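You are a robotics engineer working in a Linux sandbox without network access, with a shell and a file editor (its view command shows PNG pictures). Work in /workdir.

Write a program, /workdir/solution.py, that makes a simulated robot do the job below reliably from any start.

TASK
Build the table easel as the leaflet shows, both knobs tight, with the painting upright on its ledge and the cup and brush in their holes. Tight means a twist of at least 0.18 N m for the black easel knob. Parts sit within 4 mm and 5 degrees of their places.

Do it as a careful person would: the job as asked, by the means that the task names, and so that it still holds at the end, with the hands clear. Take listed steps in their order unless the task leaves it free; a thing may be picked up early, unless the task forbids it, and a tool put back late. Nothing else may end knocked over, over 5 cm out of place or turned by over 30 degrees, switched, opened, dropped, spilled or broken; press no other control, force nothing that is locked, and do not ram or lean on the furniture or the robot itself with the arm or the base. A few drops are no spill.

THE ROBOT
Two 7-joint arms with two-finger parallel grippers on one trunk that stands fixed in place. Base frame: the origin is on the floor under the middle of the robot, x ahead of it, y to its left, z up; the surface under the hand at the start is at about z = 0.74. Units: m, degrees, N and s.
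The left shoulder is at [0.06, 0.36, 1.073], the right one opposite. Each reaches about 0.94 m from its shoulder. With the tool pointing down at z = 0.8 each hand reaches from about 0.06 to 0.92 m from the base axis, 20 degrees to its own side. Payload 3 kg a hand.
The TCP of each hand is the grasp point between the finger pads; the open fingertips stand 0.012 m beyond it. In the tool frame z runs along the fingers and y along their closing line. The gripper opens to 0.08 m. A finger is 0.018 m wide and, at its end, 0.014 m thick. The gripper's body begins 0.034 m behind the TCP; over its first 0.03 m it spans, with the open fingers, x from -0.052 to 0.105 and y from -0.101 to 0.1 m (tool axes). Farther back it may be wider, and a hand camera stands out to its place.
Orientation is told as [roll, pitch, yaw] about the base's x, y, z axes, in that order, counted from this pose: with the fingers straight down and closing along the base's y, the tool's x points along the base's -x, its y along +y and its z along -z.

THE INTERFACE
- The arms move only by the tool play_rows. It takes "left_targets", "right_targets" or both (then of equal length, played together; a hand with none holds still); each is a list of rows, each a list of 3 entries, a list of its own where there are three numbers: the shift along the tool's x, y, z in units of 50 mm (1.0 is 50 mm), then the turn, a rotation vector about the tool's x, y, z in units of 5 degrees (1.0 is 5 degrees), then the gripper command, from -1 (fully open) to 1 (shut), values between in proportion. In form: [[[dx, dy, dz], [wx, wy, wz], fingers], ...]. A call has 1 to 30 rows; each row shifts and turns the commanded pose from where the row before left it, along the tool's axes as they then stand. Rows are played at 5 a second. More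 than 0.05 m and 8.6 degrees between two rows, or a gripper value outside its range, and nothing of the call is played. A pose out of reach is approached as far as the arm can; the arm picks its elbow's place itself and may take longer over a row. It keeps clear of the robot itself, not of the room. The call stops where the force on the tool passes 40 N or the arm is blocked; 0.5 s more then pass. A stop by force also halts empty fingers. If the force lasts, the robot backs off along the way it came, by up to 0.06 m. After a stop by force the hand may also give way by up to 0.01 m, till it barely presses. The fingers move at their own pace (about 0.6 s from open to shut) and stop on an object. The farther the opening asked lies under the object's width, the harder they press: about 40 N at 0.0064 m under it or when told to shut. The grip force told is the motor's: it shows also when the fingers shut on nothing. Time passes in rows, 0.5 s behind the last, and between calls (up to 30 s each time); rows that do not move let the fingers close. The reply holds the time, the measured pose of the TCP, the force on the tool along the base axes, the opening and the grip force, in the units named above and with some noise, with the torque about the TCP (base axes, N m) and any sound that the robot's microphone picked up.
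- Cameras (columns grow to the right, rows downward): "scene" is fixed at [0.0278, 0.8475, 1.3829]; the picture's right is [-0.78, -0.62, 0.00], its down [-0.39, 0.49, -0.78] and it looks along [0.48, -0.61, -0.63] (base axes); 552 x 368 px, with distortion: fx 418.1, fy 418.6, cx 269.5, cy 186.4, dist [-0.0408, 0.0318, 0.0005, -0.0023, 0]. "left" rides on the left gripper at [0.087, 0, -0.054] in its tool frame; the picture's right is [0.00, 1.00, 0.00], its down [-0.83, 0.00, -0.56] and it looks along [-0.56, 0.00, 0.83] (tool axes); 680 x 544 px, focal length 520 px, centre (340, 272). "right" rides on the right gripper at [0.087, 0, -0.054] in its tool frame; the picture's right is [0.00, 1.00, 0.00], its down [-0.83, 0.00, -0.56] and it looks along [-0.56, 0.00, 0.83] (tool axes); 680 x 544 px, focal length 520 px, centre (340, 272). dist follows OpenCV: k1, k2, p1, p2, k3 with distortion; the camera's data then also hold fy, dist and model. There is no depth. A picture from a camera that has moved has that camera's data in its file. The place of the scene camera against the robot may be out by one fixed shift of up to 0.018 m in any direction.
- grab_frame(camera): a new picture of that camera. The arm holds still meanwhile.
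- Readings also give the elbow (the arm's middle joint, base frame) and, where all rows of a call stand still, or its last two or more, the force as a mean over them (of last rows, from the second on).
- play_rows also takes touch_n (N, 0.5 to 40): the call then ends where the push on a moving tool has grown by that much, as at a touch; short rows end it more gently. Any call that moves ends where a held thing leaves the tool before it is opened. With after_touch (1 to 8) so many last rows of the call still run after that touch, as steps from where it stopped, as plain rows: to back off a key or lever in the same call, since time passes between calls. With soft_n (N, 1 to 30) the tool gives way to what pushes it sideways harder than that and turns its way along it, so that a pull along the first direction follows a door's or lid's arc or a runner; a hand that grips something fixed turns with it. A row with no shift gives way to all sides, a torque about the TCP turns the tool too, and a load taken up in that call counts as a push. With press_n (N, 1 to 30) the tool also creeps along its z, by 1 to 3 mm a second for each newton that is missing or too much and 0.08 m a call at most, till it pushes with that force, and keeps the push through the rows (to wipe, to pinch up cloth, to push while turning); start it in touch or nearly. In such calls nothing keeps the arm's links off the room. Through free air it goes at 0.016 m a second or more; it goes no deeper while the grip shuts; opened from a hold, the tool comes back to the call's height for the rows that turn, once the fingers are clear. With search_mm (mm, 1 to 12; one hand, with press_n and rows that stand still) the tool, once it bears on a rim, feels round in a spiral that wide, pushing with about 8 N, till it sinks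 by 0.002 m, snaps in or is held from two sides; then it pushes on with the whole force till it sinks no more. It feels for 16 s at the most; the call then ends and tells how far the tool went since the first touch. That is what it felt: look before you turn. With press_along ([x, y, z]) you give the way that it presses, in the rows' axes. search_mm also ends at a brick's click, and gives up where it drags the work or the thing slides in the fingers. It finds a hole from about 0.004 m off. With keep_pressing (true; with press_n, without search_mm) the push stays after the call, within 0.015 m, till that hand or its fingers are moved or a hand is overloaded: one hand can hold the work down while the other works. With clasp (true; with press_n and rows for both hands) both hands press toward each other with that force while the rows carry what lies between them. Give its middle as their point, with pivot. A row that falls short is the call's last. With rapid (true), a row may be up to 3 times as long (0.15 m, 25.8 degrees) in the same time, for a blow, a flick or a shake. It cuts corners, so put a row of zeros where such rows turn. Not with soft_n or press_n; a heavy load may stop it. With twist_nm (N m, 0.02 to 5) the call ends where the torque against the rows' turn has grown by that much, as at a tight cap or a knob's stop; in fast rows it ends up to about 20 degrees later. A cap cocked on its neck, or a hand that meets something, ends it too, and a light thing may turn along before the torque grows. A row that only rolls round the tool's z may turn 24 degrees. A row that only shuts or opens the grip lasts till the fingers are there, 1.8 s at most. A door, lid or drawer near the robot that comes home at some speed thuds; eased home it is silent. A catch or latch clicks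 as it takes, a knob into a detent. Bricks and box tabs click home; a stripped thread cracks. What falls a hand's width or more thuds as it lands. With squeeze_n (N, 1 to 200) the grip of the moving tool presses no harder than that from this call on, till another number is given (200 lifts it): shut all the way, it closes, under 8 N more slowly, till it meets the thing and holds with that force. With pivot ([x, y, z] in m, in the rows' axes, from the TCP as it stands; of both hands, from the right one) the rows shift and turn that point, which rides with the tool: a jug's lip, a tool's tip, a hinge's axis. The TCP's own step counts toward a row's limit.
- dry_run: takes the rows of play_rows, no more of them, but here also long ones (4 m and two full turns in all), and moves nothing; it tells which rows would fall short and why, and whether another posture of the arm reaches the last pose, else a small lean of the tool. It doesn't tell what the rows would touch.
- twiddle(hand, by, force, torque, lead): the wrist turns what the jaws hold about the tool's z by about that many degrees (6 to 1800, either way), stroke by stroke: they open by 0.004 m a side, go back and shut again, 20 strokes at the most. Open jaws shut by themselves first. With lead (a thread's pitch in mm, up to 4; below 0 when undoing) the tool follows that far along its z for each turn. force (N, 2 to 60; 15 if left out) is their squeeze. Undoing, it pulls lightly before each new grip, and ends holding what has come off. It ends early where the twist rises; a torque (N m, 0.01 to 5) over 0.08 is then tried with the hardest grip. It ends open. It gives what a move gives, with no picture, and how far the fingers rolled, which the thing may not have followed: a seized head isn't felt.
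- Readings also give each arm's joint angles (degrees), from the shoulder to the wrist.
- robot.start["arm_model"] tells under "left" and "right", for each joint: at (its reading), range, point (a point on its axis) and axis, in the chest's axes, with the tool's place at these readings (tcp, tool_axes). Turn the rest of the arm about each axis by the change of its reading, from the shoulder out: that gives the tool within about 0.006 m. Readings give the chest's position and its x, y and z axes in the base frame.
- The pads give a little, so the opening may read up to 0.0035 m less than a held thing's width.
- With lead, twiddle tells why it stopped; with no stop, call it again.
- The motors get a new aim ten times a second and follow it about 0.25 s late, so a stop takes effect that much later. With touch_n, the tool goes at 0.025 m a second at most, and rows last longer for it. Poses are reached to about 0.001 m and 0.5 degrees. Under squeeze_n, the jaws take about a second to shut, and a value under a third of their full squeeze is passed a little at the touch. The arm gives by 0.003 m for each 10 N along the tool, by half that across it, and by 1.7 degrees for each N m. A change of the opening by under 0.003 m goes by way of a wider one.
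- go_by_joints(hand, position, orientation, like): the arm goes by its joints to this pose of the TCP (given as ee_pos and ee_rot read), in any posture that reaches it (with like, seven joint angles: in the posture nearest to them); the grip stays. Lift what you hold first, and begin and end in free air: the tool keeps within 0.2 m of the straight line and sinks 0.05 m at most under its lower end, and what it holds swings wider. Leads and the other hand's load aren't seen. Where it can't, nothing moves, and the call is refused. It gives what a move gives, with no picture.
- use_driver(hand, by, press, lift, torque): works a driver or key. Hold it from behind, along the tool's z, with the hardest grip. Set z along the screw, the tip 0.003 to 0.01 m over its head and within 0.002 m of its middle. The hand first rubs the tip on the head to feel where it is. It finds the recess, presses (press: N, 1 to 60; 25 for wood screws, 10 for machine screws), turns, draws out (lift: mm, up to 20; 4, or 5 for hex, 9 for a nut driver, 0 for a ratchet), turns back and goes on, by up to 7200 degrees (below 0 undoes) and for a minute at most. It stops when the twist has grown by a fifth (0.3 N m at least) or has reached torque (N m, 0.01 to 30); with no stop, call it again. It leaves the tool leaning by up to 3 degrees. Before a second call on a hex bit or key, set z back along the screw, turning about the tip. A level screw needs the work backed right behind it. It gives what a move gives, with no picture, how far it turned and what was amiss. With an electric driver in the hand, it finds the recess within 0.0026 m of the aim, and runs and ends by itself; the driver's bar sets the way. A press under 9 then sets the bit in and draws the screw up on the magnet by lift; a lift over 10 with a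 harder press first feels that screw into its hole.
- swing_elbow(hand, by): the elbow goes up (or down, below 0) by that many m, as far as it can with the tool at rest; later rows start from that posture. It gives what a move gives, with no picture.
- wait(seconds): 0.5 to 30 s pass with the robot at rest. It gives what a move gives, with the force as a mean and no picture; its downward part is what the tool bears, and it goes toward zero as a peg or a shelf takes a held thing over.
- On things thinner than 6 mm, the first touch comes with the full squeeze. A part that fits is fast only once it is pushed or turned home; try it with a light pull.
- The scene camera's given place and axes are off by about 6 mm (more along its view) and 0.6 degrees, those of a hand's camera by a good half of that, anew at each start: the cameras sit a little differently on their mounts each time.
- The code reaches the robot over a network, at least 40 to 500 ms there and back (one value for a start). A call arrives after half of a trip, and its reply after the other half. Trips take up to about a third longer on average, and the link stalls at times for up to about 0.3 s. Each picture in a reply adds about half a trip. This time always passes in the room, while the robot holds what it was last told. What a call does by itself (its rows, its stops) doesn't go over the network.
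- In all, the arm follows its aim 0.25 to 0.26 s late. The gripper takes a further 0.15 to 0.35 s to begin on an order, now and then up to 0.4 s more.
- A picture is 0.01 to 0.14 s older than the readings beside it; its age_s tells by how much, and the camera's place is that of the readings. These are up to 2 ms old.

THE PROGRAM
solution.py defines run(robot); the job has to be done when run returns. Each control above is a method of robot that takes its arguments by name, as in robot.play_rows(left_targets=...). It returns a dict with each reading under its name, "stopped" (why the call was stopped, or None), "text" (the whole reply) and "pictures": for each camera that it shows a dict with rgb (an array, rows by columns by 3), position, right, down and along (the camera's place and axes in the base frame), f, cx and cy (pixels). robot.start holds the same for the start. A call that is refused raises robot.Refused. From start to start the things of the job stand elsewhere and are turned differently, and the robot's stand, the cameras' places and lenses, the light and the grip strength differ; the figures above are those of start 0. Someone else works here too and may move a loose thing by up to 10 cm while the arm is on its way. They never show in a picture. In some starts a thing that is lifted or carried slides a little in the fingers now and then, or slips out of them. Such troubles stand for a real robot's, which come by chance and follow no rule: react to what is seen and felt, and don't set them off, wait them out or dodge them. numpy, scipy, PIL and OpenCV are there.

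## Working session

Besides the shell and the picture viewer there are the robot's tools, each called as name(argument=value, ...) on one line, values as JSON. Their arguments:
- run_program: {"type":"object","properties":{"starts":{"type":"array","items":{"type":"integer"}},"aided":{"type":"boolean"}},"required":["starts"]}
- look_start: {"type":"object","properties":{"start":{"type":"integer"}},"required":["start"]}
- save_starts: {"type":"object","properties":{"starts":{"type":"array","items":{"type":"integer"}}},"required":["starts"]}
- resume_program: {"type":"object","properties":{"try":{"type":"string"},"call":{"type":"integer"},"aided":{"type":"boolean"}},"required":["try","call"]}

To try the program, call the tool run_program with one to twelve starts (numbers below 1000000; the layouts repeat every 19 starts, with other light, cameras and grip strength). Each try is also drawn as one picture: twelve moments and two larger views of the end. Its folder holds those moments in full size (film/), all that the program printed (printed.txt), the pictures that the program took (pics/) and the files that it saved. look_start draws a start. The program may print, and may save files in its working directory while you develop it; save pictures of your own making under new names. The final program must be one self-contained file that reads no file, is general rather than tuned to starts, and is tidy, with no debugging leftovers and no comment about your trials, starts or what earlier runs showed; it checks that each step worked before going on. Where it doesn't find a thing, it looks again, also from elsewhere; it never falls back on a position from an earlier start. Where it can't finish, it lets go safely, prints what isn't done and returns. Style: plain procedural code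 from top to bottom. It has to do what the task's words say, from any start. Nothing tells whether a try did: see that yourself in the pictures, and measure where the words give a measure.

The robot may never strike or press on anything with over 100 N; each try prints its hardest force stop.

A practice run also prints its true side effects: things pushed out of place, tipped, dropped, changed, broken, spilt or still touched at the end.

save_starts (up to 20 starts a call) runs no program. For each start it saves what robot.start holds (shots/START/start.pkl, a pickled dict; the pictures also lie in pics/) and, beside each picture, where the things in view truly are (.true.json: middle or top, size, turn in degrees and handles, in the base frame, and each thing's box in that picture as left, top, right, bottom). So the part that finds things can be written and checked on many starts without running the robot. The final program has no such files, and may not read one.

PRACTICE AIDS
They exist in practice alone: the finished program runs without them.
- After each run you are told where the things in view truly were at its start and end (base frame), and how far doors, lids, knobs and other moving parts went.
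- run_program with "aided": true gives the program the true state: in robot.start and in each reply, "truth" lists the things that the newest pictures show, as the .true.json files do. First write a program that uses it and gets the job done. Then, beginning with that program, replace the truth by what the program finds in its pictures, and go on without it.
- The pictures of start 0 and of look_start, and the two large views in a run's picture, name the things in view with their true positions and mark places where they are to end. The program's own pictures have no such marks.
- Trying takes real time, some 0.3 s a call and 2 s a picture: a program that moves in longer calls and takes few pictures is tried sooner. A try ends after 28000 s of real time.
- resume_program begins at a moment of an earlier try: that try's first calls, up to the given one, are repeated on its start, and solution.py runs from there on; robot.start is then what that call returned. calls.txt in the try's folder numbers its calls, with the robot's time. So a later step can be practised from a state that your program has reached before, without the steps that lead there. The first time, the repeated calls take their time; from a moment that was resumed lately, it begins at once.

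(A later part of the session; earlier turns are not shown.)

```bash
cd /workdir; cat src/35_room.py src/40_motion.py
```

```text
# ---------------------------------------------------------------- keeping clear

def kind_of(name):
    return name.split()[0]


def parts_now(without=()):
    """(kind, pose) of every known thing, also of those in a hand; a missing one counts where it was last seen."""
    held = {name: tool(hand) @ grip for hand, (name, grip) in state["held"].items()}
    return [(kind_of(name), pose) for name, pose in {**state["poses"], **held}.items() if name not in without]


def bodies_of(parts):
    return [(pose, SHAPES[kind]["solids"]) for kind, pose in parts]


def hand_bodies(pose, width):
    return [(pose, PALM)] + [(pose @ finger, FINGER) for finger in finger_poses(width)]


def arm_bodies(hand):
    points = arm_chain(hand, joints(hand)[None])[0][0]
    links = [(frame(points[a], align(Z, unit(points[b] - points[a]))), LINK) for a, b in ((1, 3), (3, 4))]
    return links + hand_bodies(tool(hand), opening(hand))


def spine_now(hand):
    return spine_points(hand, joints(hand)[None])[0][0]


def spine_parked(hand):
    return spine_points(hand, state["home"][hand][None])[0][0]


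def other(hand):
    return HANDS[1 - HANDS.index(hand)]


def distances(bodies, points, limit, table=True):
    """How far each point is from the table and the (pose, pieces) bodies, up to limit."""
    flat = points.reshape(-1, 3)
    columns = np.ascontiguousarray(flat.T)
    nearest = np.minimum(columns[2] - state["table"] * table, limit)
    for pose, pieces in bodies:
        corners = apply(pose, np.vstack([piece["corners"] for piece in pieces]))
        low, high = corners.min(0) - limit, corners.max(0) + limit
        near = np.nonzero(columns[2] < high[2])[0]
        for axis in (1, 0, 2):
            values = columns[axis, near]
            near = near[(values > low[axis]) & (values < high[axis])]
        if len(near):
            local = apply(inverse(pose), flat[near]).T
            for piece in pieces:
                sides = piece["planes"][:, :3] @ local + piece["planes"][:, 3:]
                away = sides.max(0)
                if len(sides) == 6:
                    away = np.minimum(away, 0) + np.sqrt((np.maximum(sides, 0) ** 2).sum(0))
                nearest[near] = np.minimum(nearest[near], away)
    return nearest.reshape(points.shape[:-1])


def carried(poses, points):
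    return points @ poses[:, :3, :3].transpose(0, 2, 1) + poses[:, None, :3, 3]


def finger_points(width):
    return np.vstack([apply(finger, FINGER_SKIN) for finger in finger_poses(width)])


def finger_room(poses, width, bodies, limit=0.012):
    return distances(bodies, carried(poses, finger_points(width)), limit).min(1)


def palm_room(poses, bodies, limit=0.012):
    return distances(bodies, carried(poses, PALM_SKIN), limit + state["margin"]).min(1) - state["margin"]


def link_room(hand, angles, bodies, limit):
    """For rows of joint angles: the forearm's spare room, and the arm's spine."""
    spine, bulge = spine_points(hand, angles)
    return distances(bodies, np.hstack([spine[:, 5:17], bulge]), limit + LINK_RADIUS).min(1) - LINK_RADIUS, spine


def arm_room(hand, poses, bodies, mate, limit=0.012, passing=False):
    """Spare room of the arm's links at each tool pose, from bodies, from the other arm's spine and from the joints' limits.

    Passing means that the poses are a path from where the arm is; less is asked for there than where the hand has to work.
    """
    reserve, slack = (3, 0.02) if passing else (28, 0)
    angles, spare = postures(hand, poses)
    room, spine = link_room(hand, angles, bodies, 0.15 if passing else limit)
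    if passing and room.min() < 0.15 and spare.min() > 0:
        room = link_room(hand, postures(hand, poses, joints(hand))[0], bodies, limit)[0] + 6 * MM
    apart = (np.linalg.norm(spine[:, 5:, None] - mate, axis=-1) - ARM_SPACING).min((1, 2)) + slack
    return np.min([np.minimum(room, limit), 0.014 * (spare / reserve - 1 / 7), apart / 3], axis=0)


def room_along(hand, poses, limit=0.012, loaded=True):
    """Spare room of the whole arm and its load at each pose of a path."""
    poses = np.array(poses)
    load = state["held"].get(hand)
    bodies = bodies_of(parts_now(load[:1] if load else ()))
    mate = arm_bodies(other(hand))
    room = np.min([finger_room(poses, opening(hand), bodies, limit), palm_room(poses, bodies, limit),
                   distances(mate, carried(poses, PALM_SKIN[::3]), limit + 0.02, False).min(1) - 0.02,
                   arm_room(hand, poses, bodies, spine_now(other(hand)), limit, True)], axis=0)
    if load and loaded:
        skin = apply(load[1], SHAPES[kind_of(load[0])]["skin"])
        room = np.minimum(room, distances(bodies + mate, carried(poses, skin), limit).min(1))
    return room

# ---------------------------------------------------------------- moving

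def call(name, **arguments):
    """Gives the robot an order, and notices when a held part has left the fingers."""
    reply = getattr(state["robot"], name)(**arguments)
    state["read"].update(reply)
    note_call(name, arguments, reply)  #DBG
    for hand, (part, _) in list(state["held"].items()):
        gone = hand + "_targets" in arguments and "left the tool" in (reply["stopped"] or "")
        if state["grip"][hand] == 1 and (gone or opening(hand) < 0.6 * state["bite"][hand]):
            state["aim"].update({moved: tool(moved) for moved in HANDS if reply.get("stopped") and moved + "_targets" in arguments})
            if state["placing"]:
                state["poses"][state["placing"]] = load_pose(hand)
            else:
                state["poses"][part] = shifted(load_pose(hand), -Z)
                state["missing"].add(part)
            del state["held"][hand]
            raise RuntimeError(f"the {kind_of(part)} slipped out of the fingers")
    return reply


def tool(hand):
    return tool_pose(state["read"], hand)


def load_pose(hand):
    return tool(hand) @ state["held"][hand][1]


def opening(hand):
    return state["read"][hand + "_grip_width"]


def joints(hand):
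    return np.array(state["read"][hand + "_joint angles"], float)


def posed(position, spin=0.0, lean=(0, 0, 0)):
    """A tool pose: fingers down, spun about the vertical, then leaned by a rotation vector (degrees)."""
    return frame(position, turn(lean, 1) @ turn(Z, spin) @ DOWN)


def spin_and_lean(pose):
    lean = align(-Z, pose[:3, 2])
    return yaw_of(lean.T @ -pose[:3, 0]), np.degrees(Rotation.from_matrix(lean).as_rotvec())


def line(hand, start, end, step=0.048, angle=8.2):
    """Poses from start (left out) to end; the tool spins the way round that the wrist allows."""
    (spin0, lean0), (spin1, lean1) = spin_and_lean(start), spin_and_lean(end)
    spin = wrist_roll(hand, end)[0] - wrist_roll(hand, start)[0]
    spin = wrap(spin1 - spin0) if abs(spin) > 340 else spin
    shift = end[:3, 3] - start[:3, 3]
    at = lambda t: posed(start[:3, 3] + t * shift, spin0 + t * spin, lean0 + t * (lean1 - lean0))
    rate = max(100 * gap(at(t), at(t + 0.01))[1] for t in (0, 0.5, 0.99))
    count = int(np.ceil(max(np.linalg.norm(shift) / step, rate / angle, 1e-6)))
    return [at(t) for t in np.arange(1, count + 1) / count]


def rows_to(hand, poses):
    rows = []
    for before, after in zip([state["aim"][hand]] + poses, poses):
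        step = inverse(before) @ after
        rows.append([(step[:3, 3] / 0.05).tolist(), (np.degrees(turn_between(np.eye(4), step)) / 5).tolist(), state["grip"][hand]])
    return rows


def play(hand, poses, **options):
    """Plays a list of poses; returns why the arm stopped early, or None."""
    for first in range(0, len(poses), 30):
        part = poses[first:first + 30]
        reply = call("play_rows", **{hand + "_targets": rows_to(hand, part)}, **options)
        if reply["stopped"]:
            state["aim"][hand] = aim_after_stop(hand, [state["aim"][hand]] + part, reply["stopped"])
            return reply["stopped"]
        if "out of reach" in reply["text"] and (gap(tool(hand), part[-1])[0] > 0.005 or gap(tool(hand), part[-1])[1] > 2):
            state["aim"][hand] = tool(hand)
            raise RuntimeError(f"the {hand} arm fell short")
        state["aim"][hand] = part[-1]
    return None


def aim_after_stop(hand, poses, reason):
    if "on the row's line" not in reason:
        return tool(hand)
    nearest = min(poses, key=lambda pose: gap(pose, tool(hand))[0])
    way = unit(poses[-1][:3, 3] - poses[0][:3, 3])
    return shifted(nearest, way * (way @ (tool(hand)[:3, 3] - nearest[:3, 3])))


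def move(hand, end, step=0.048, angle=8.2, **options):
    return play(hand, line(hand, state["aim"][hand], end, step, angle), **options)


def routes(hand, end):
    """Clear ways to a pose, each a list of poses: up, across and down, with a step aside at either end if need be.
    A load is carried as low as may be."""
    start = state["aim"][hand]
    lowest, pinch = max(start[2, 3], end[2, 3]), min(0, room_along(hand, [start])[0] - MM)
    asides = [0.09 * turn(Z, angle)[0] + 0.01 * Z for angle in (90, -90, 0, 180, 45, -45, 135, -135)]
    rises, narrow = [0, 0.03, 0.07, 0.12, 0.18, 0.25, 0.33, *-np.arange(0.06, abs(start - end)[2, 3], 0.06)], []
    for first, last in [(0, 0)] + [pair for aside in asides for pair in ((aside, 0), (0, aside))]:
        feet, best = [shifted(start, first), shifted(end, last)], (0, None)
        for rise in sorted(rises) if hand in state["held"] else rises:
            corners = [start, feet[0], *[shifted(foot, Z * max(0, lowest + rise - foot[2, 3])) for foot in feet], feet[1], end]
            legs = [(a, b) for a, b in zip(corners, corners[1:]) if max(gap(a, b)) > 1e-5] or [(start, end)]
            poses = np.array([pose for a, b in legs for pose in line(hand, a, b, 0.02, 8)])
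            from_ends = np.min([np.linalg.norm(poses[:, :3, 3] - pose[:3, 3], axis=1) for pose in (start, end)], axis=0)
            room = room_along(hand, poses) - pinch * (from_ends < 0.05)
            room = (room + np.where(room > 0, 0.01 * np.clip(1 - from_ends / 0.15, 0, 1), 0)).min()
            if room > best[0]:
                best = room, [pose for a, b in legs for pose in line(hand, a, b)]
            if room > 0.01:
                yield best[1]
                break
        else:
            if best[0] > 0:
                narrow.append(best)
    yield from (way for _, way in sorted(narrow, key=lambda option: -option[0]))


def in_reach(hand, poses):
    some = poses[::-len(poses) // 30][::-1]
    reply = state["robot"].dry_run(**{hand + "_targets": rows_to(hand, some)})
    note_dry(hand, reply)  #DBG
    return "fall short" not in reply["text"]


def raise_elbow(hand):
    """The elbow sags as the hand goes about; where the forearm has room, this takes it back up."""
    angles = np.array([joints(hand), postures(hand, tool(hand)[None])[0][0]])
    sag = np.diff(arm_chain(hand, angles)[0][:, 3, 2])[0]
    if sag > 0.008 and link_room(hand, angles, bodies_of(parts_now()) + arm_bodies(other(hand)), 0.05)[0].min() > 0.03:
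        call("swing_elbow", hand=hand, by=float(sag))
        print("    swing %.0f -> %.0f" % (sag / MM, (arm_chain(hand, np.array([angles[1], joints(hand)]))[0][:, 3, 2] @ (1, -1)) / MM), p6(inverse(state["aim"][hand]) @ tool(hand)))  #DBG


def go(hand, end, tries=3):
    """Goes to a pose by a clear way that the arm can follow; tells whether there was one."""
    distance, angle = gap(tool(hand), state["aim"][hand])
    if distance > 5 * MM or angle > 2:
        print("    RESYNC", hand, distance, angle)  #DBG
        state["aim"][hand] = tool(hand)
    raise_elbow(hand)
    for way in itertools.islice(routes(hand, end), tries):
        if in_reach(hand, way):
            if play(hand, way) or np.linalg.norm(state["read"][hand + "_wrist_force"]) > 12:
                raise RuntimeError(f"the {hand} hand was stopped on its way")
            return True
    return False


def reach(hand, end):
    """Goes to a pose, if need be by way of the hand's parking place and with the other hand out of the way; tells whether it could."""
    if go(hand, end, 8):
        return True
    checkpoint("detour", hand=hand, end=end)  #DBG
    if other(hand) not in state["held"]:
        park(other(hand))
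    if go(hand, end, 4):
        return True
    park(hand)
    return go(hand, end, 17)


def travel(hand, end):
    if not reach(hand, end):
        checkpoint("no way", hand=hand, end=end)  #DBG
        raise RuntimeError(f"there is no clear way for the {hand} hand")


def park(hand):
    """Takes a hand out of the other's way, and its arm back to the posture that the plans count on."""
    spot = parked(hand)
    if gap(spot, state["aim"][hand])[0] > 0.01 and not go(hand, spot, 17):
        checkpoint("no way", hand=hand, end=spot)  #DBG
        raise RuntimeError(f"there is no clear way back for the {hand} hand")
    if np.abs(joints(hand) - state["home"][hand]).max() > 15:
        call("go_by_joints", hand=hand, position=spot[:3, 3].tolist(), orientation=[0.0, 0.0, 0.0], like=state["home"][hand].tolist())
        state["aim"][hand] = spot


def settle(hand, goal, within, points=np.zeros((1, 3))):
    """Brings some points that ride with the tool to where a goal pose has them; a single move misses by a millimetre or two."""
    for _ in range(5):
        now, aim = tool(hand), state["aim"][hand]
        misses, twist = apply(goal, points) - apply(now, points), turn_between(now, goal)
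        miss, askew = misses.mean(0), np.linalg.norm(twist) > np.radians(0.8)
        if np.linalg.norm(misses, axis=1).max() < within and not askew:
            return
        gain = 1.0 if np.linalg.norm(miss) > 3 * MM or np.linalg.norm(twist) > np.radians(1.5) else 0.6
        twist *= askew or np.linalg.norm(misses - miss, axis=1).max() > 0.7 * within
        pivot = frame(apply(aim, points).mean(0))
        move(hand, pivot @ small_move(gain * np.r_[miss, twist]) @ inverse(pivot) @ aim, 0.006, 2)


def feel(hand, by, force, step=0.7 * MM):
    """Moves slowly until the push has grown by force; tells whether it has."""
    return nudge(hand, by, step, touch_n=force) is not None


def press(hand, poses, way, force, **options):
    """Plays poses while the tool keeps pushing along a way."""
    along = state["aim"][hand][:3, :3].T @ way
    call("play_rows", **{hand + "_targets": rows_to(hand, poses)}, press_n=force, press_along=along.tolist(), **options)
    state["aim"][hand] = tool(hand)


def nudge(hand, by, step=0.02, **options):
    return move(hand, shifted(state["aim"][hand], by), step, **options)


def spun(hand, degrees):
    """The hand's aim, turned about the vertical through its load."""
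    about = frame(load_pose(hand)[:3, 3])
    return about @ frame(rotation=turn(Z, degrees)) @ inverse(about) @ state["aim"][hand]


def set_grip(hand, width, then=()):
    state["grip"][hand] = float(np.clip(1 - width / 0.04, -1, 1))
    return play(hand, [state["aim"][hand], *then])


def look(hand):
    picture = call("grab_frame", camera=hand)["pictures"][hand]
    view = blank_view(hand, given_pose(picture) @ inverse(state["bracket"][hand]), opening(hand), arm_bodies(other(hand)))
    view["rgb"] = np.asarray(picture["rgb"], np.uint8)
    view["light"] = light_of(view["rgb"])
    keep_view(view)  #DBG
    return view


def eye_pose(hand, target, distance, heading, tilt, roll=0.0):
    """The tool pose whose camera looks at a point, tilted from straight down toward a heading and rolled about its view."""
    bracket = state["bracket"][hand]
    rotation = turn(Z, heading) @ turn(Y, np.degrees(np.arccos(bracket[2, 2])) - tilt) @ DOWN @ turn(bracket[:3, 2], roll)
    return frame(target - rotation @ (bracket[:3, 3] + distance * bracket[:3, 2]), rotation)


def start_up(robot):
    state.update(robot=robot, read=dict(robot.start), mount={hand: np.eye(4) for hand in HANDS}, grip={hand: -1.0 for hand in HANDS})
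    state.update(poses={}, held={}, bite={}, missing=set(), tried={}, tight=set(), placing=None)
    state.update(margin=4 * MM, table=0.74, lens=robot.start["pictures"], mishaps=(RuntimeError, ValueError, LookupError, robot.Refused))
    state["aim"] = {hand: tool(hand) for hand in HANDS}
    state["bracket"] = {hand: inverse(tool(hand)) @ given_pose(robot.start["pictures"][hand]) for hand in HANDS}

    chest = frame(robot.start["chest position"], np.array(robot.start["chest axes"]).T)
    state["arm"] = {}
    for hand in HANDS:
        model = robot.start["arm_model"][hand]
        axes = Rotation.from_matrix(np.array(model["tool_axes"]).T).as_matrix()
        state["arm"][hand] = {"at": np.array(model["at"]), "range": np.array(model["range"]), "point": apply(chest, model["point"]),
                              "axis": unit(np.array(model["axis"]) @ chest[:3, :3].T), "tool": chest @ frame(model["tcp"], axes)}
    state["home"] = {hand: postures(hand, parked(hand)[None])[0][0] for hand in HANDS}
```

```bash
cd /workdir; sed -n 1,260p src/60_plan.py
```

```text
# ---------------------------------------------------------------- choosing how to hold a part

def grips(points, width, tilts, closing=Y, approach=-Z, cost=0.0, sink=0):
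    """Ways to hold a part: tool poses in its frame, tilted about the closing line, with the camera on either side.
    Sink is how much deeper (mm) the fingers should go where there is room."""
    found = []
    for point, tilt, side in itertools.product(points, tilts, (1, -1)):
        along = turn(closing, tilt) @ approach
        axes = np.column_stack([np.cross(side * closing, along), side * closing, along])
        found.append({"tool": frame_mm(*point, axes), "width": width * MM, "cost": cost, "sink": sink * MM})
    return found


def both_ways(*tilts):
    return sorted({sign * tilt for tilt in tilts for sign in (1, -1)})


def low_grips(point, width, tilts, closing, approach):
    """Ways to hold a part that has fallen over, with the fingers' lowest corners at a point."""
    heights = 12 * np.cos(np.radians(tilts)) + 9 * np.abs(np.sin(np.radians(tilts)))
    return [grip for tilt, height in zip(tilts, heights) for grip in grips([point - height * approach], width, [tilt], closing, approach, 1.0, 3)]


def bar_grips(middle, axis, places, sides):
    """Ways to hold a bar anywhere along it; sides are the approach, the width across it and how far (mm) past the middle the fingers go."""
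    return [grip for place in places for approach, width, past in sides
            for grip in low_grips(middle + place * axis + past * approach, width, both_ways(0, 20, 40), np.cross(axis, approach), approach)]


GRIPS = {
    "upright": [grip for closing, width in ((Y, 24), (X, 20)) for sign in (1, -1) for z, tilts in ((178, (35, 42, 50, 60)), (105, (90,)))
                for out in (0, 4, 8) for grip in grips([z * Z + sign * out * np.cross(closing, Z)], width, sign * np.array(tilts), closing, cost=out / 16)]
    + grips([(0, 0, 190)], 24, [0]) + grips([(0, 0, 190)], 20, [0], X),
    "brace": grips([(0, 14, 24), (0, 20, 19), (0, 26, 17)], 10, both_ways(0, 10, 20, 27, 34, 41, 48, 55, 62), X)
    + grips([(0, 33, 17)], 10, [-24, -29, -34], X, cost=0.2) + grips([(0, 40, 16.5)], 10, [-17, -21, -25], X, cost=0.6)
    + grips([(0, 46, 16)], 10, [-11, -15], X, cost=1.5)
    + [grip for sign in (1, -1) for grip in low_grips((-3.8 * sign, 22.5, 5), 45, -sign * np.array([0, 22, 30, 38, 45]), Y, -sign * X)
       + low_grips((-3.8 * sign, 10, 9.5), 47, [-20, 0, 20], Z, -sign * X)],
    "peg": [grip for tilt, x, z in ((0, 8.7, -12), (10, 9.6, -14.2), (20, 10, -16.6), (28, 9.9, -18.7), (36, 9.5, -20.8), (45, 8.9, -23.1))
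            for grip in grips([(x, 0, z)], 14, [tilt], approach=-X, cost=tilt / 60)] + low_grips((-5.8, 0, -6), 14, [-30, -45], Y, -X),
    "ledge": grips([(0, -43, 26.5)], 6, [0], cost=1.0) + grips([(x, -12.5, 18) for x in both_ways(0, 6, 12, 18)], 67, both_ways(0, 15, 25, 32)),
    "slat": grips([(x, 0, z) for x in both_ways(0, 5, 10, 15) for z in (33, 39)], 6, both_ways(0, 12, 20, 26, 32))
    + [grip for sign in (1, -1) for grip in grips([(sign * x, 0, 36) for x in (50, 57, 64, 71)], 6, sign * np.array([13, 20, 28, 36]), cost=1.0)]
    + [grip for x in both_ways(15, 40, 65) for grip in low_grips((x, -1.8, 19.5), 39, -np.sign(x) * np.array([0, 20, 30, 42]), Z, -Y)]
    + [grip for sign in (1, -1) for x, tilt in ((68, 18), (72, 16), (75, 13.5), (77, 12)) for grip in grips([(sign * x, 0, 38)], 6, [sign * tilt], cost=1.3)],
    "rail": grips([(x, 0, 15) for x in both_ways(0, 20)], 28, both_ways(0, 15)) + grips([(0, 0, 18)], 28, [0], cost=1.0)
    + [grip for sign in (1, -1) for grip in grips([(sign * x, 0, 15.5) for x in (15, 40, 62)], 28, sign * np.array([15, 30, 45]), cost=0.6)]
    + [grip for x in both_ways(30) for grip in low_grips((x, -2, 6), 12, -np.sign(x) * np.array([0, 30, 45]), Z, -Y)],
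    "knob": grips([(0, 0, 15)], 27, [0]) + grips([(0, 0, 18)], 27, [0], cost=0.7) + grips([(0, 0, 17)], 27, both_ways(15, 25, 35, 42, 50, 57), cost=1.0)
    + low_grips((-11.3, 0, 17), 27, [-30, -38, -45], Y, -X) + low_grips((-11.3, 0, -2.2), 27, [38, 45, 60], Y, -X)
    + low_grips((-11.3, 0, 8.7), 27, [0], Y, -X) + low_grips((0, 0, 12), 27, [0], Y, Z),
    "painting": grips([(0, 0, 152), (0, 0, 153.5)], 4, [0]) + grips([(0, 0, 154)], 4, both_ways(15), cost=0.3) + grips([(0, 0, 155)], 4, both_ways(28), cost=0.6)
    + [grip for sign in (1, -1) for grip in grips([(sign * 42, 0, 149)], 4, sign * np.array([0, 25, 45]), cost=2.0)],
    "brush": grips([(0, 0, 124)], 8, both_ways(0, 12)) + grips([(0, 0, 100)], 8, both_ways(45, 55), cost=0.5)
    + low_grips((-3, 0, 85), 8, [0, -25, -35, -45], Y, -X) + low_grips((-3, 0, 30), 8, [0, 25], Y, -X) + low_grips((-3, 0, 125), 8, [0, -25], Y, -X),
    "cup": grips([(0, 0, z) for z in (27, 32)], 40, both_ways(0, 10, 20, 30, 40))
    + low_grips((-10, 0, 29), 40, [-35, -45], Y, -X) + low_grips((-10, 0, 5), 40, [35, 45], Y, -X),
}
# For a part that lies where the usual grips do not reach.
SPARE_GRIPS = {
    "upright": bar_grips(0 * Z, Z, range(12, 198, 22), [(sign * way, width, 2) for sign in (1, -1) for way, width in ((X, 24), (Y, 20))]),
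    "slat": bar_grips(19.5 * Z, X, both_ways(0, 26, 52, 72, 79), [(-Y, 39, 1), (-Z, 6, -8)]),
    "rail": bar_grips(6 * Z, X, both_ways(0, 25, 50, 72, 95), [(-Z, 28, 1), (Z, 28, 1), (-Y, 12, -2)]),
    "ledge": bar_grips(17 * Y + 34 * Z, X, both_ways(0, 30, 55), [(-Z, 8, 12)]),
    "brush": bar_grips(0 * Z, Z, range(8, 140, 16), [(-X, 8, 2)]),
}
# Shut fingers with the edge of their tips on a peg's head.
PEG_PUSHES = [grip for tilt in (16, 22, 30, 38, 46, 55) for grip in grips([(-2, 0, -22) - turn(Y, tilt) @ (-12, 0, 9)], 0, [tilt], approach=-X)]
# Shut fingers with their tips on a point.
PRESSES = low_grips(np.zeros(3), 0, [0, 25, 45], Y, -Z)
RELAY_COST = 2.5
TOP_HEAVY = ("brush", "painting")
# How far above the table a part that is being turned over may be let go, where the leaning hand can get no lower.
DROPS = {"brace": 0.024, "knob": 0.024, "cup": 0.012, "peg": 0.024}
SPINS = {"slat": 2, "rail": 2, "peg": 48, "knob": 24, "brush": 24, "cup": 24}


def usable_grips(kind, known=GRIPS):
    """The grips at which the part itself leaves the palm free."""
    skin = SHAPES[kind]["skin"]
    return [grip for grip in known.get(kind, []) if min(depth_in(piece, apply(inverse(grip["tool"]), skin)).min() for piece in PALM) > 3 * MM]


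def tilt_cost(poses):
    tilt = np.degrees(np.arccos(np.clip(-poses[..., 2, 2], -1, 1)))
    return np.where(tilt < 80, (tilt / 50) ** 2, np.inf)


def lowest_of(pieces, poses):
    return poses[..., 2, 3] + (poses[..., 2, :3] @ np.vstack([piece["corners"] for piece in pieces]).T).min(-1)


def room_cost(room):
    return np.where(room > 0.5 * MM, 3 * (1 - np.minimum(room, 0.012) / 0.012) ** 2, np.inf)


def spins_of(kind, pose):
    """The poses that are the same for a symmetric part."""
    count = SPINS.get(kind, 1)
    return np.array([pose @ frame(rotation=turn(Z, 360 * k / count)) for k in range(count)])


def stations(kind, pose, choices, bodies, out, gapes, length=0.05, drop=0.0, skew=None):
    """For each hand and grip, the cheapest way to hold a part that is at a pose and to leave along out.
    With a skew (degrees) the fingers close level and that much askew, and turn the part as they shut.

    Gives rows of (cost, tool pose, opening, height above the pose at which the hand has to stop).
    """
    spins = spins_of(kind, pose)
    levels = np.r_[np.arange(0, drop + MM, 0.006), np.arange(drop + 0.02, length - MM, 0.03), length]
    stops = np.count_nonzero(levels < drop + MM)
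    best = {hand: [(np.inf, None, 0, 0)] * len(choices) for hand in HANDS}
    owners, tools, costs = [], [], []
    for index, grip in enumerate(choices):
        poses = spins @ grip["tool"]
        poses = poses[np.isfinite(tilt_cost(poses)) & (lowest_of(PALM, poses) + drop > state["table"])]
        if skew is not None:
            poses = poses[np.abs(poses[:, 2, 1]) < 0.5]
            for one in poses:
                one[:3, :3] = turn(Z, skew) @ align(one[:3, 1], unit(one[:3, 1] * (1, 1, 0))) @ one[:3, :3]
        if len(poses):
            path = np.repeat(poses[:, None], len(levels), 1)
            path[..., :3, 3] += levels[:, None] * out
            flat = path.reshape(-1, 4, 4)
            widths = [min(grip["width"] + gape, 0.08) for gape in gapes]
            palm = room_cost(palm_room(flat, bodies))
            cost = np.array([palm + room_cost(4 * finger_room(flat, width, bodies, 0.003)) + 0.4 * k for k, width in enumerate(widths)])
            cost = np.maximum.accumulate(cost.reshape(len(widths), len(poses), -1)[..., ::-1], axis=2)[..., ::-1][..., :stops]
            cost = cost + tilt_cost(poses)[:, None] + 60 * levels[:stops] + (levels[:stops] > 0)
            for k in np.nonzero(np.isfinite(cost.min((0, 2))))[0]:
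                gape, stop = np.unravel_index(cost[:, k].argmin(), cost[:, k].shape)
                owners.append((index, poses[k], widths[gape], levels[stop]))
                tools.append([path[k, stop], *[shifted(path[k, -1], rise * Z) for rise in (0, 0.09)]])
                costs.append(cost[gape, k, stop])
    for hand in HANDS if owners else ():
        total = costs + room_cost(arm_room(hand, np.vstack(tools), bodies, spine_parked(other(hand))).reshape(-1, 3).min(1))
        for cost, (index, *how) in zip(total, owners):
            if cost < best[hand][index][0]:
                best[hand][index] = (cost, *how)
    return best


def attitudes_of(kind):
    """The attitudes in which a part stays when it is set down."""
    return [RESTS[kind][0]["rotation"]] * (kind not in TOP_HEAVY) + FALLEN[kind]


def levelled(pose):
    """A part's attitude with its most nearly vertical axis set straight."""
    axis = pose[:3, np.abs(pose[2, :3]).argmax()]
    return align(axis * np.sign(axis[2]), Z) @ pose[:3, :3]


def set_level(name, pose):
    middle = SHAPES[kind_of(name)]["middle"]
    return frame(apply(pose, middle), levelled(pose)) @ frame(-middle)


def ground_heights(name, aside):
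    """A map of the heights on which a part could rest; endless where it may not. Aside means well away from the base."""
    heights = np.where(state["top"] > 0, state["table"], np.inf)
    base = state["poses"]["base"]
    for kind, pose in parts_now([name]):
        for piece in SHAPES[kind]["solids"]:
            corners = apply(pose, piece["corners"])
            covered = outline_mask(to_cells(corners), heights.shape) > 0
            heights[covered] = np.maximum(heights[covered], corners[:, 2].max() if kind == "base" or "tray" in kind else np.inf)
    for x, y, radius in HOLES:
        heights[outline_mask(to_cells(apply(base, np.column_stack([circle(radius, 12) + (x, y), np.zeros(12)]) * MM)), heights.shape) > 0] -= 0.01
    if aside:
        heights[outline_mask(to_cells(apply(base, box(-215, 215, -185, 185, 0, 1)["corners"])), heights.shape) > 0] = np.inf
    return heights


def resting_spots(name, attitude, aside=False):
    """Poses in which a part can be set down for a new grip: on the base, on a tray or on the table."""
    model = SHAPES[kind_of(name)]
    foot = frame(-attitude @ model["middle"] * (1, 1, 0) - (model["corners"] @ attitude[2]).min() * Z, attitude)
    axes = pivot_of(kind_of(name), foot)[:3, :3]
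    skin = apply(foot, model["skin"]) @ axes
    sole = skin[skin[:, 2] < 0.5 * MM]
    half = np.maximum(np.abs(sole[:, :2]).max(0), 3 * MM)
    span = [np.linspace(-reach, reach, int(reach / 0.002) + 2) for reach in np.abs(skin[:, :2]).max(0) + 0.008]
    patch = np.array(list(itertools.product(*span, [0])))
    quarters = [(patch[:, :2] * signs > 0.4 * half).all(1) & (np.abs(patch[:, :2]) <= half + 2 * MM).all(1)
                for signs in itertools.product((-1, 1), repeat=2)]
    grid = np.array([(x, y, 0) for x in np.arange(0.32, 0.78, 0.02) for y in np.arange(-0.35, 0.65, 0.02)])
    heights, bodies = ground_heights(name, aside), bodies_of(parts_now([name]))
    yaws = [0] if SPINS.get(kind_of(name), 1) > 2 and abs(attitude[2, 2]) > 0.9 else range(0, 360, 30)
    levels = []
    for yaw in yaws:
        cells = np.round(to_cells(grid[:, None] + patch @ (turn(Z, yaw) @ axes).T)).astype(int)
        under = heights[cells[..., 1], cells[..., 0]]
        touching = under >= under.max(1, keepdims=True) - 0.5 * MM
        steady = np.all([touching[:, quarter].any(1) for quarter in quarters], axis=0) if half[0] > 0.09 else touching.all(1)
        levels.append(np.where(steady, under.max(1), np.inf))
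    levels = np.array(levels).T
    merit = distances(bodies, grid + (state["table"] + 0.13) * Z, 0.12) + 0.04 * np.isfinite(levels).mean(1)
    merit -= 0.2 * np.linalg.norm(grid[:, :2] - (0.45, state["poses"]["base"][1, 3] - 0.05), axis=1)
    merit += np.minimum(inland(grid), 0.11)
    chosen, spots = [], []
    for index in np.argsort(-merit):
        if len(spots) < 60 and np.isfinite(levels[index]).any() and all(np.linalg.norm(grid[index] - grid[k]) > 0.07 for k in chosen):
            chosen.append(index)
            spots += [frame(grid[index] + level * Z, turn(Z, yaw)) @ foot for yaw, level in zip(yaws, levels[index]) if np.isfinite(level)]
    return spots


def end_stations(goal, choices, base=None, parts=None):
    """The stations at a part's place, as things stand or with the base at another pose among other parts."""
    if base is None:
        base, parts = state["poses"]["base"], parts_now([name for name, _ in state["held"].values()])
    place = PLACES[goal]
    return stations(kind_of(goal), base @ place["pose"], choices, bodies_of(parts), -base[:3, :3] @ place["way"], [0.012, 0.007],
                    place["entry"] - place["hover"] @ place["way"], place["drop"])


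def peg_stations(seat, parts):
    """The stations from which shut fingers push a peg home."""
    return stations("peg", seat, PEG_PUSHES, bodies_of(parts), -seat[:3, 2], [0], 0.022)


def grip_now(hand):
    return {"tool": inverse(state["held"][hand][1]), "width": state["bite"][hand] + 0.5 * MM, "cost": 0.0}


def costs_of(found):
    return np.array([[row[0] for row in found[hand]] for hand in HANDS])


def ease_in(kind, choices, attitude):
    """What each grip costs on a part that rests in an attitude on an open table: to set it down so, and to take it up."""
    poses = spins_of(kind, frame(rotation=attitude))[:, None] @ np.array([grip["tool"] for grip in choices])
    palm, tips = [lowest_of(body, poses) - lowest_of(SHAPES[kind]["solids"], frame(rotation=attitude)) for body in (PALM, FINGER[:1])]
    costs = tilt_cost(poses) + 3 * (palm < 6 * MM)
    return [np.where((palm + drop > 6 * MM) & (tips + drop > 0), costs, np.inf).min(0) for drop in (DROPS.get(kind, 0), 0)]


def costs_to_go(kind, choices, end_costs):
    """For each hand and grip, what it costs from there to the part's place, with as many new grips as it takes."""
    for down, up in [ease_in(kind, choices, attitude) for attitude in attitudes_of(kind)] * 3:
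        end_costs = np.minimum(end_costs, down + 3 * RELAY_COST + (up + end_costs).min())
    return end_costs


def hope_of(ease, start_costs, end_costs):
    """The least that a way with one more grip could cost."""
    return RELAY_COST + (start_costs + ease[0]).min() + (end_costs + ease[1]).min()


def relays(name, attitude, choices, starts, end_costs, breadth, aside=False):
    """Ways to set a part down in an attitude, for a new grip, as options of plan."""
    kind, bodies = kind_of(name), bodies_of(parts_now([name]))
    start_costs, ease = costs_of(starts) + [grip["cost"] for grip in choices], ease_in(kind, choices, attitude)
    old, new = [sorted({k for costs in both + row for k in np.argsort(costs)[:breadth] if np.isfinite(costs[k])})
                for both, row in zip((start_costs, end_costs), ease)]
    drop, options = DROPS.get(kind, 0) * (not np.isfinite(start_costs + ease[1]).any()), []
    for spot in resting_spots(name, attitude, aside) if old and new else []:
```

```bash
cd /workdir; sed -n 260,500p src/60_plan.py
```

```text
    for spot in resting_spots(name, attitude, aside) if old and new else []:
        down = stations(kind, spot, [choices[k] for k in old], bodies, Z, [0.024], drop=drop)
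        total = start_costs[:, old] + costs_of(down)
        if np.isfinite(total).any():
            onward = costs_of(stations(kind, spot, [choices[k] for k in new], bodies, Z, [0.024])) + end_costs[:, new]
            side, k = np.unravel_index(total.argmin(), total.shape)
            hand = HANDS[side]
            options.append((RELAY_COST + total.min() + onward.min(), name, hand, choices[old[k]], starts[hand][old[k]], down[hand][k], spot))
            if min(option[0] for option in options) < hope_of(ease, start_costs, end_costs) + len(options) / 25 + 0.5:
                break
    return options


def start_stations(name, choices, parts=None):
    return stations(kind_of(name), state["poses"][name], choices, bodies_of(parts or parts_now([name])), Z, [0.024, 0.012])


def cramped_stations(name, choices):
    """Stations for a part that no usual grip reaches: with the fingers less open, closing level, or askew."""
    kind, pose, bodies = kind_of(name), state["poses"][name], bodies_of(parts_now([name]))
    pose = shifted(pose, Z * np.clip(-distances(bodies, apply(pose, SHAPES[kind]["skin"]), 0.01).min(), 0, 2 * MM))
    for skew, gapes in ((0, [0.024, 0.014, 0.007]), (None, [0.007]), (20, [0.024, 0.014]), (-20, [0.024, 0.014])):
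        found = stations(kind, pose, choices, bodies, Z, gapes, skew=skew)
        if np.isfinite(costs_of(found)).any():
            break
    return found


def likeness(name, attitude, pose):
    """The cosine of the angle by which a part at a pose has to be tipped to rest in an attitude."""
    return (spins_of(kind_of(name), frame(rotation=attitude))[:, 2, :3] @ pose[2, :3]).max()


def rescues(name):
    """Ways to take a part by a spare grip, only to lay it out in the open, as options of plan."""
    choices = usable_grips(kind_of(name), SPARE_GRIPS)
    if not choices:
        return []
    attitude = max(attitudes_of(kind_of(name)), key=lambda attitude: likeness(name, attitude, state["poses"][name]))
    return relays(name, attitude, choices, cramped_stations(name, choices), np.zeros((2, len(choices))), 16)


def plan_aside(names):
    """Like plan, for a part that is only to be laid out of the way."""
    name, choices = names[0], usable_grips(kind_of(names[0]))
    options = relays(name, levelled(state["poses"][name]), choices, start_stations(name, choices), np.zeros((2, len(choices))), 8, aside=True)
    return min(options + [(np.inf, name, HANDS[0], None, None, None, None)], key=lambda option: option[0])


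def plan(names, goal):
    """Chooses which of the parts to take, with which hand and grip, and whether to set it down on the way.
    A slat that lies flat is taken by its edges and has no station at its place, since it goes to the other hand first.

    Gives the cost, the part, the hand, the grip, the stations at both ends, and the spot to set it down or None.
    """
    kind, choices = kind_of(goal), usable_grips(kind_of(goal))
    ends = end_stations(goal, choices)
    end_costs = costs_of(ends) + [grip["cost"] if kind != "knob" or grip["tool"][2, 2] < -0.99 else np.inf for grip in choices]
    if kind == "slat":
        end_costs = np.minimum(end_costs, [7 - 40 * abs(grip["tool"][0, 3]) if grip["sink"] else np.inf for grip in choices])
    starts = {name: start_stations(name, choices) for name in names}
    if not any(np.isfinite(costs_of(found)).any() for found in starts.values()):
        starts = {name: cramped_stations(name, choices) for name in names}
    DBG["ends"], DBG["starts"], DBG["choices"] = ends, starts, choices  #DBG
    options = []
    for name in names:
        total = costs_of(starts[name]) + end_costs
        side, k = np.unravel_index(total.argmin(), total.shape)
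        options.append((total.min(), name, HANDS[side], choices[k], starts[name][HANDS[side]][k], ends[HANDS[side]][k], None))
    name = min(names, key=lambda name: costs_of(starts[name]).min())
    lying, to_go = levelled(state["poses"][name]), costs_to_go(kind, choices, end_costs)
    hope = lambda attitude: hope_of(ease_in(kind, choices, attitude), costs_of(starts[name]), to_go)
    steady = any(likeness(name, attitude, lying) > 0.99 for attitude in attitudes_of(kind))
    rounds = [(lying, 5, 0)] if steady and hope(lying) < 12 else []
    for attitude, breadth, fair in rounds + [(attitude, 16, 9) for attitude in sorted(attitudes_of(kind), key=hope)]:
        if min(option[0] for option in options) > max(fair, hope(attitude) + 3 * (fair > 0)):
            options += relays(name, attitude, choices, starts[name], to_go, breadth)
    for name in names:
        if not np.isfinite(min(option[0] for option in options)):
            options += rescues(name)
    return min(options, key=lambda option: option[0])


def drawn_back(poses, by):
    return poses @ frame(-by * Z)


def meetings(hand, goal):
    """Ways to pass a slat that a hand holds by its edges: that hand's pose, the other hand's grip,
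    and the turn that makes the edge which it takes the top."""
    taker, name, choices = other(hand), state["held"][hand][0], [grip for grip in usable_grips("slat") if not grip["sink"]]
    costs = np.minimum(costs_of(end_stations(goal, choices))[HANDS.index(taker)], 6) + [grip["cost"] for grip in choices]
    offers = list(itertools.product((np.eye(4), frame_mm(0, 0, 39, turn(X, 180))), choices))
    takes = np.array([state["held"][hand][1] @ side @ grip["tool"] for side, grip in offers])
    skin, bodies = np.vstack([PALM_SKIN, finger_points(0.03)]), bodies_of(parts_now([name]))
    room = np.min([distances(hand_bodies(drawn_back(tool(hand), leaving), 0.055), carried(drawn_back(tool(hand) @ takes, coming), skin), 0.04, False).min(1)
                   for leaving, coming in ((0, 0), (0, 0.04), (0.04, 0))], axis=0)
    costs = np.tile(costs, 2) - 60 * room + 100 * (room < 0.018) + 100 * (np.linalg.norm(takes[:, :3, 3], axis=1) < 0.075)
    spots = list(itertools.product((0.42, 0.5, 0.58), (-0.15, 0, 0.15), state["table"] + np.array([0.16, 0.26, 0.36])))
    for k in [k for k in np.argsort(costs)[:6] if costs[k] < 50]:
        attitude = align(unit(Z + takes[k, :3, 2]), -Z)
        poses = np.array([frame(spot, turn(Z, spin) @ attitude) for spot in spots for spin in range(0, 360, 15)])
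        poses = poses[poses[:, 1, 2] * (1 if hand == "left" else -1) < -0.3]
        room = np.min([np.minimum(palm_room(drawn_back(tools, by), bodies), arm_room(arm, drawn_back(tools, by), bodies, spine_parked(other(arm))))
                       for arm, tools in ((hand, poses), (taker, poses @ takes[k])) for by in (0, 0.17)], axis=0)
        best = np.argmax(room - 0.01 * poses[:, 2, 3])
        if room[best] > 3 * MM:
            yield poses[best], *offers[k][::-1]


def free_run(name, bodies, way, most, clear, inset):
    """How far a part can slide along a way, keeping clear of bodies and of the table's edge."""
    model, pose, shifts = SHAPES[kind_of(name)], state["poses"][name], np.arange(0, most + MM, 0.005)[:, None, None] * way
    room = distances(bodies, apply(pose, model["skin"]) + shifts, 0.01, False)
    shore = inland(apply(pose, 0.8 * model["corners"] + 0.2 * model["middle"]) + shifts).min(1)
    blocked = (room < np.minimum(room[0] - MM, clear)).any(1) | (shore < min(inset, shore[0]))
    return 0.005 * (np.r_[blocked, True].argmax() - 1)


def press_points(name):
    """Tool poses with the shut fingertips on top of a part, and how far off its middle they are."""
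    kind, pose = kind_of(name), state["poses"][name]
    skin, pivot = apply(pose, SHAPES[kind]["skin"]), pivot_of(kind, pose)
    span = max(np.ptp(skin @ pivot[:3, 0]) / 2 - 4 * MM, 0)
    spots = [apply(pivot, share * span * X) for share in both_ways(0, 0.35, 0.7, 1)]
    tops = [(*spot[:2], skin[np.linalg.norm((skin - spot)[:, :2], axis=1) < 0.012, 2].max(initial=spot[2])) for spot in spots]
    tools = np.array([frame(top, turn(Z, spin)) @ grip["tool"] for top in tops for spin in range(0, 360, 30) for grip in PRESSES])
    return tools, np.linalg.norm(tools[:, :2, 3] - pivot[:2, 3], axis=1)


def drags(name, over=()):
    """Ways to draw a part into the open under shut fingertips, also over some low things: the cost, the hand, its pose on the part,
    and the shift. Left out are what must not topple and the open cup, in which the fingers would stick."""
    kind, pose, bodies = kind_of(name), state["poses"][name], bodies_of(parts_now([name]))
    pivot, choices, (tools, off_middle) = pivot_of(kind, pose), usable_grips(kind), press_points(name)
    if pose[2, 2] > {"painting": -1, "slat": 0.97, "cup": 0.7}.get(kind, 2):
        return
    hand_cost = lambda poses: room_cost(np.minimum(4 * finger_room(poses, 0, bodies, 0.003), palm_room(poses, bodies)))
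    arm_cost = lambda hand, poses: room_cost(arm_room(hand, poses, bodies, spine_parked(other(hand))))
    own = tilt_cost(tools) + 40 * off_middle + hand_cost(tools) + hand_cost(frame(0.03 * Z) @ tools)
    own = np.array([own + np.maximum(arm_cost(hand, tools), arm_cost(hand, frame(0.09 * Z) @ tools)) for hand in HANDS])
    best = np.argsort(own.min(0))[:30]
    tools, own = tools[best], own[:, best]
    for way in [turn(Z, heading) @ pivot[:3, 0] for heading in range(0, 360, 30)] if np.isfinite(own).any() else []:
        run = free_run(name, bodies_of(parts_now([name, *over])), way, 0.06 if over else 0.18, 2 * MM, 0.05)
        for shift in [reach * way for reach in {min(run, 0.05), min(run, 0.1), min(run, 0.14), run} if reach > 0.018]:
            middle = pivot[:3, 3] + shift
            later = costs_of(stations(kind, shifted(pose, shift), choices, bodies, Z, [0.024, 0.014], skew=0)).min()
            merit = min(later, 12) - 40 * distances(bodies, (middle + 0.06 * Z)[None], 0.1, False)[0] + 10 * np.linalg.norm(shift)
            merit += 6 * sum(np.linalg.norm(middle - spot) < 0.035 for spot in state["tried"].get(name, []))
            along = np.max([hand_cost(frame(share * shift) @ tools) for share in np.linspace(0, 1, 8)], axis=0)
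            total = own + along + [arm_cost(hand, frame(shift) @ tools) for hand in HANDS]
            side, k = np.unravel_index(total.argmin(), total.shape)
            if np.isfinite(total.min()):
                yield merit + total.min(), HANDS[side], tools[k], shift


def best_drag(name):
    """The best way to draw a part out; if the free ways have led nowhere or there is none, then over the trays' holders."""
    free = list(drags(name)) if len(state["tried"].get(name, [])) < 3 else []
    return min(free or drags(name, ["small_tray", "long_tray"]), key=lambda drag: drag[0], default=[None] * 4)


def small_things():
    return [name for name in state["poses"] if kind_of(name) in ("knob", "cup") and name not in state["missing"]]


def built_before(kind, base):
    """The easel on a base, as it stands when the first part of a kind is due."""
    due = itertools.takewhile(lambda goal: kind_of(goal) != kind, PLACES)
    return [("base", base)] + [(kind_of(goal), base @ PLACES[goal]["pose"]) for goal in due]


def crowded(name):
    """Whether the growing easel would make a part much harder to reach than it is now."""
    kind = kind_of(name)
    choices, easel = usable_grips(kind), built_before(kind, state["poses"]["base"])
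    left = [part for part in parts_now([name]) if part[0] not in dict(easel)]
    later = costs_of(start_stations(name, choices, parts=left + easel)).min()
    return later > 2.4 and later > costs_of(start_stations(name, choices)).min() + 1


def awkwardness(base):
    """How awkward the steps close to the table, the braces and the pegs, would be with the base at a pose."""
    rest, costs = parts_now(easel_names() + small_things()), []
    for goal in list(PLACES)[2:6]:
        choices = usable_grips(kind_of(goal))
        costs.append((costs_of(end_stations(goal, choices, base, rest + built_before("brace", base))) + [grip["cost"] for grip in choices]).min())
        if kind_of(goal) == "peg":
            framework = [part for part in built_before("painting", base) if part[0] != "peg"]
            costs[-1] += costs_of(peg_stations(base @ PLACES[goal]["pose"], [part for part in rest if part[0] not in ("slat", "ledge", "rail")] + framework)).min()
    print(np.round(costs, 1), end=" ") if DBG.get("verbose") else 0  #DBG
    return np.clip(np.array(costs) - 2.5, 0, 10).sum()


def pushes():
    """Straight pushes through the base's middle with both fingers on one edge.

    Gives the hand, its pose at the edge, the shift, and the small things that have to make way.
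    """
    base, bodies = state["poses"]["base"], bodies_of(parts_now(easel_names() + small_things()))
    riders = bodies_of(parts_named(set(easel_names()) - {"base"}))
    skin = apply(base, SHAPES["base"]["skin"])
    for (side, half), skew in itertools.product(zip((0, 90, 180, 270), (0.118, 0.088) * 2), (0, 10, -10, 19, -19)):
        way = base[:3, :3] @ turn(Z, side + skew) @ X
        length = free_run("base", bodies, way, 0.085, 7 * MM, 4.5 * CELL)
        edge = base[:3, 3] - way * (half + 0.009) / np.cos(np.radians(skew)) + 0.026 * Z
        for reach in sorted({min(length, 0.03), min(length, 0.045), min(length, 0.065), length}) if length > 0.014 else ():
            options = []
            for hand, spin in itertools.product(HANDS, (0, 180)):
                start = posed(edge, yaw_of(base[:3, 0]) + side + spin)
                poses = np.array([shifted(start, way * along + Z * rise) for along in (-0.008, reach / 2, reach) for rise in (0, 0.06)])
                room = np.min([finger_room(poses, 0.08, bodies) + 4 * MM, palm_room(poses, bodies + riders),
                               arm_room(hand, poses, bodies + riders, spine_parked(other(hand)))])
                options.append((room, hand, start))
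            room, hand, start = max(options, key=lambda option: option[0])
            swept = np.vstack([points + share * reach * way for points in (skin, apply(shifted(start, -0.008 * way), finger_points(0.08))) for share in (0, 0.5, 1)])
            if room > 6 * MM:
                yield hand, start, reach * way, [name for name in small_things() if distances(bodies_of(parts_named([name])), swept, 0.01, False).min() < 5 * MM]


def best_push():
    """The push that makes the most room round the base for the least effort, or None if none is needed."""
    base, tall = state["poses"]["base"], bodies_of(parts_now(easel_names()))
    behind = apply(base, np.array([(x, 130, 130) for x in (-150, 150)]) * MM)
    effort = lambda push: 20 * max(0, np.linalg.norm(push[2]) - 0.045) + 0.7 * len(push[3])
    least, best = awkwardness(base) - 1.2, None
    options = pushes() if least > 0 else []
    for push in sorted(options, key=lambda push: effort(push) - 30 * distances(tall, behind + push[2], 0.1).sum())[:25]:
        cost = effort(push) + (awkwardness(shifted(base, push[2])) if effort(push) < least else 0)
        if cost < least:
            least, best = cost - 0.3, push
    return best
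```

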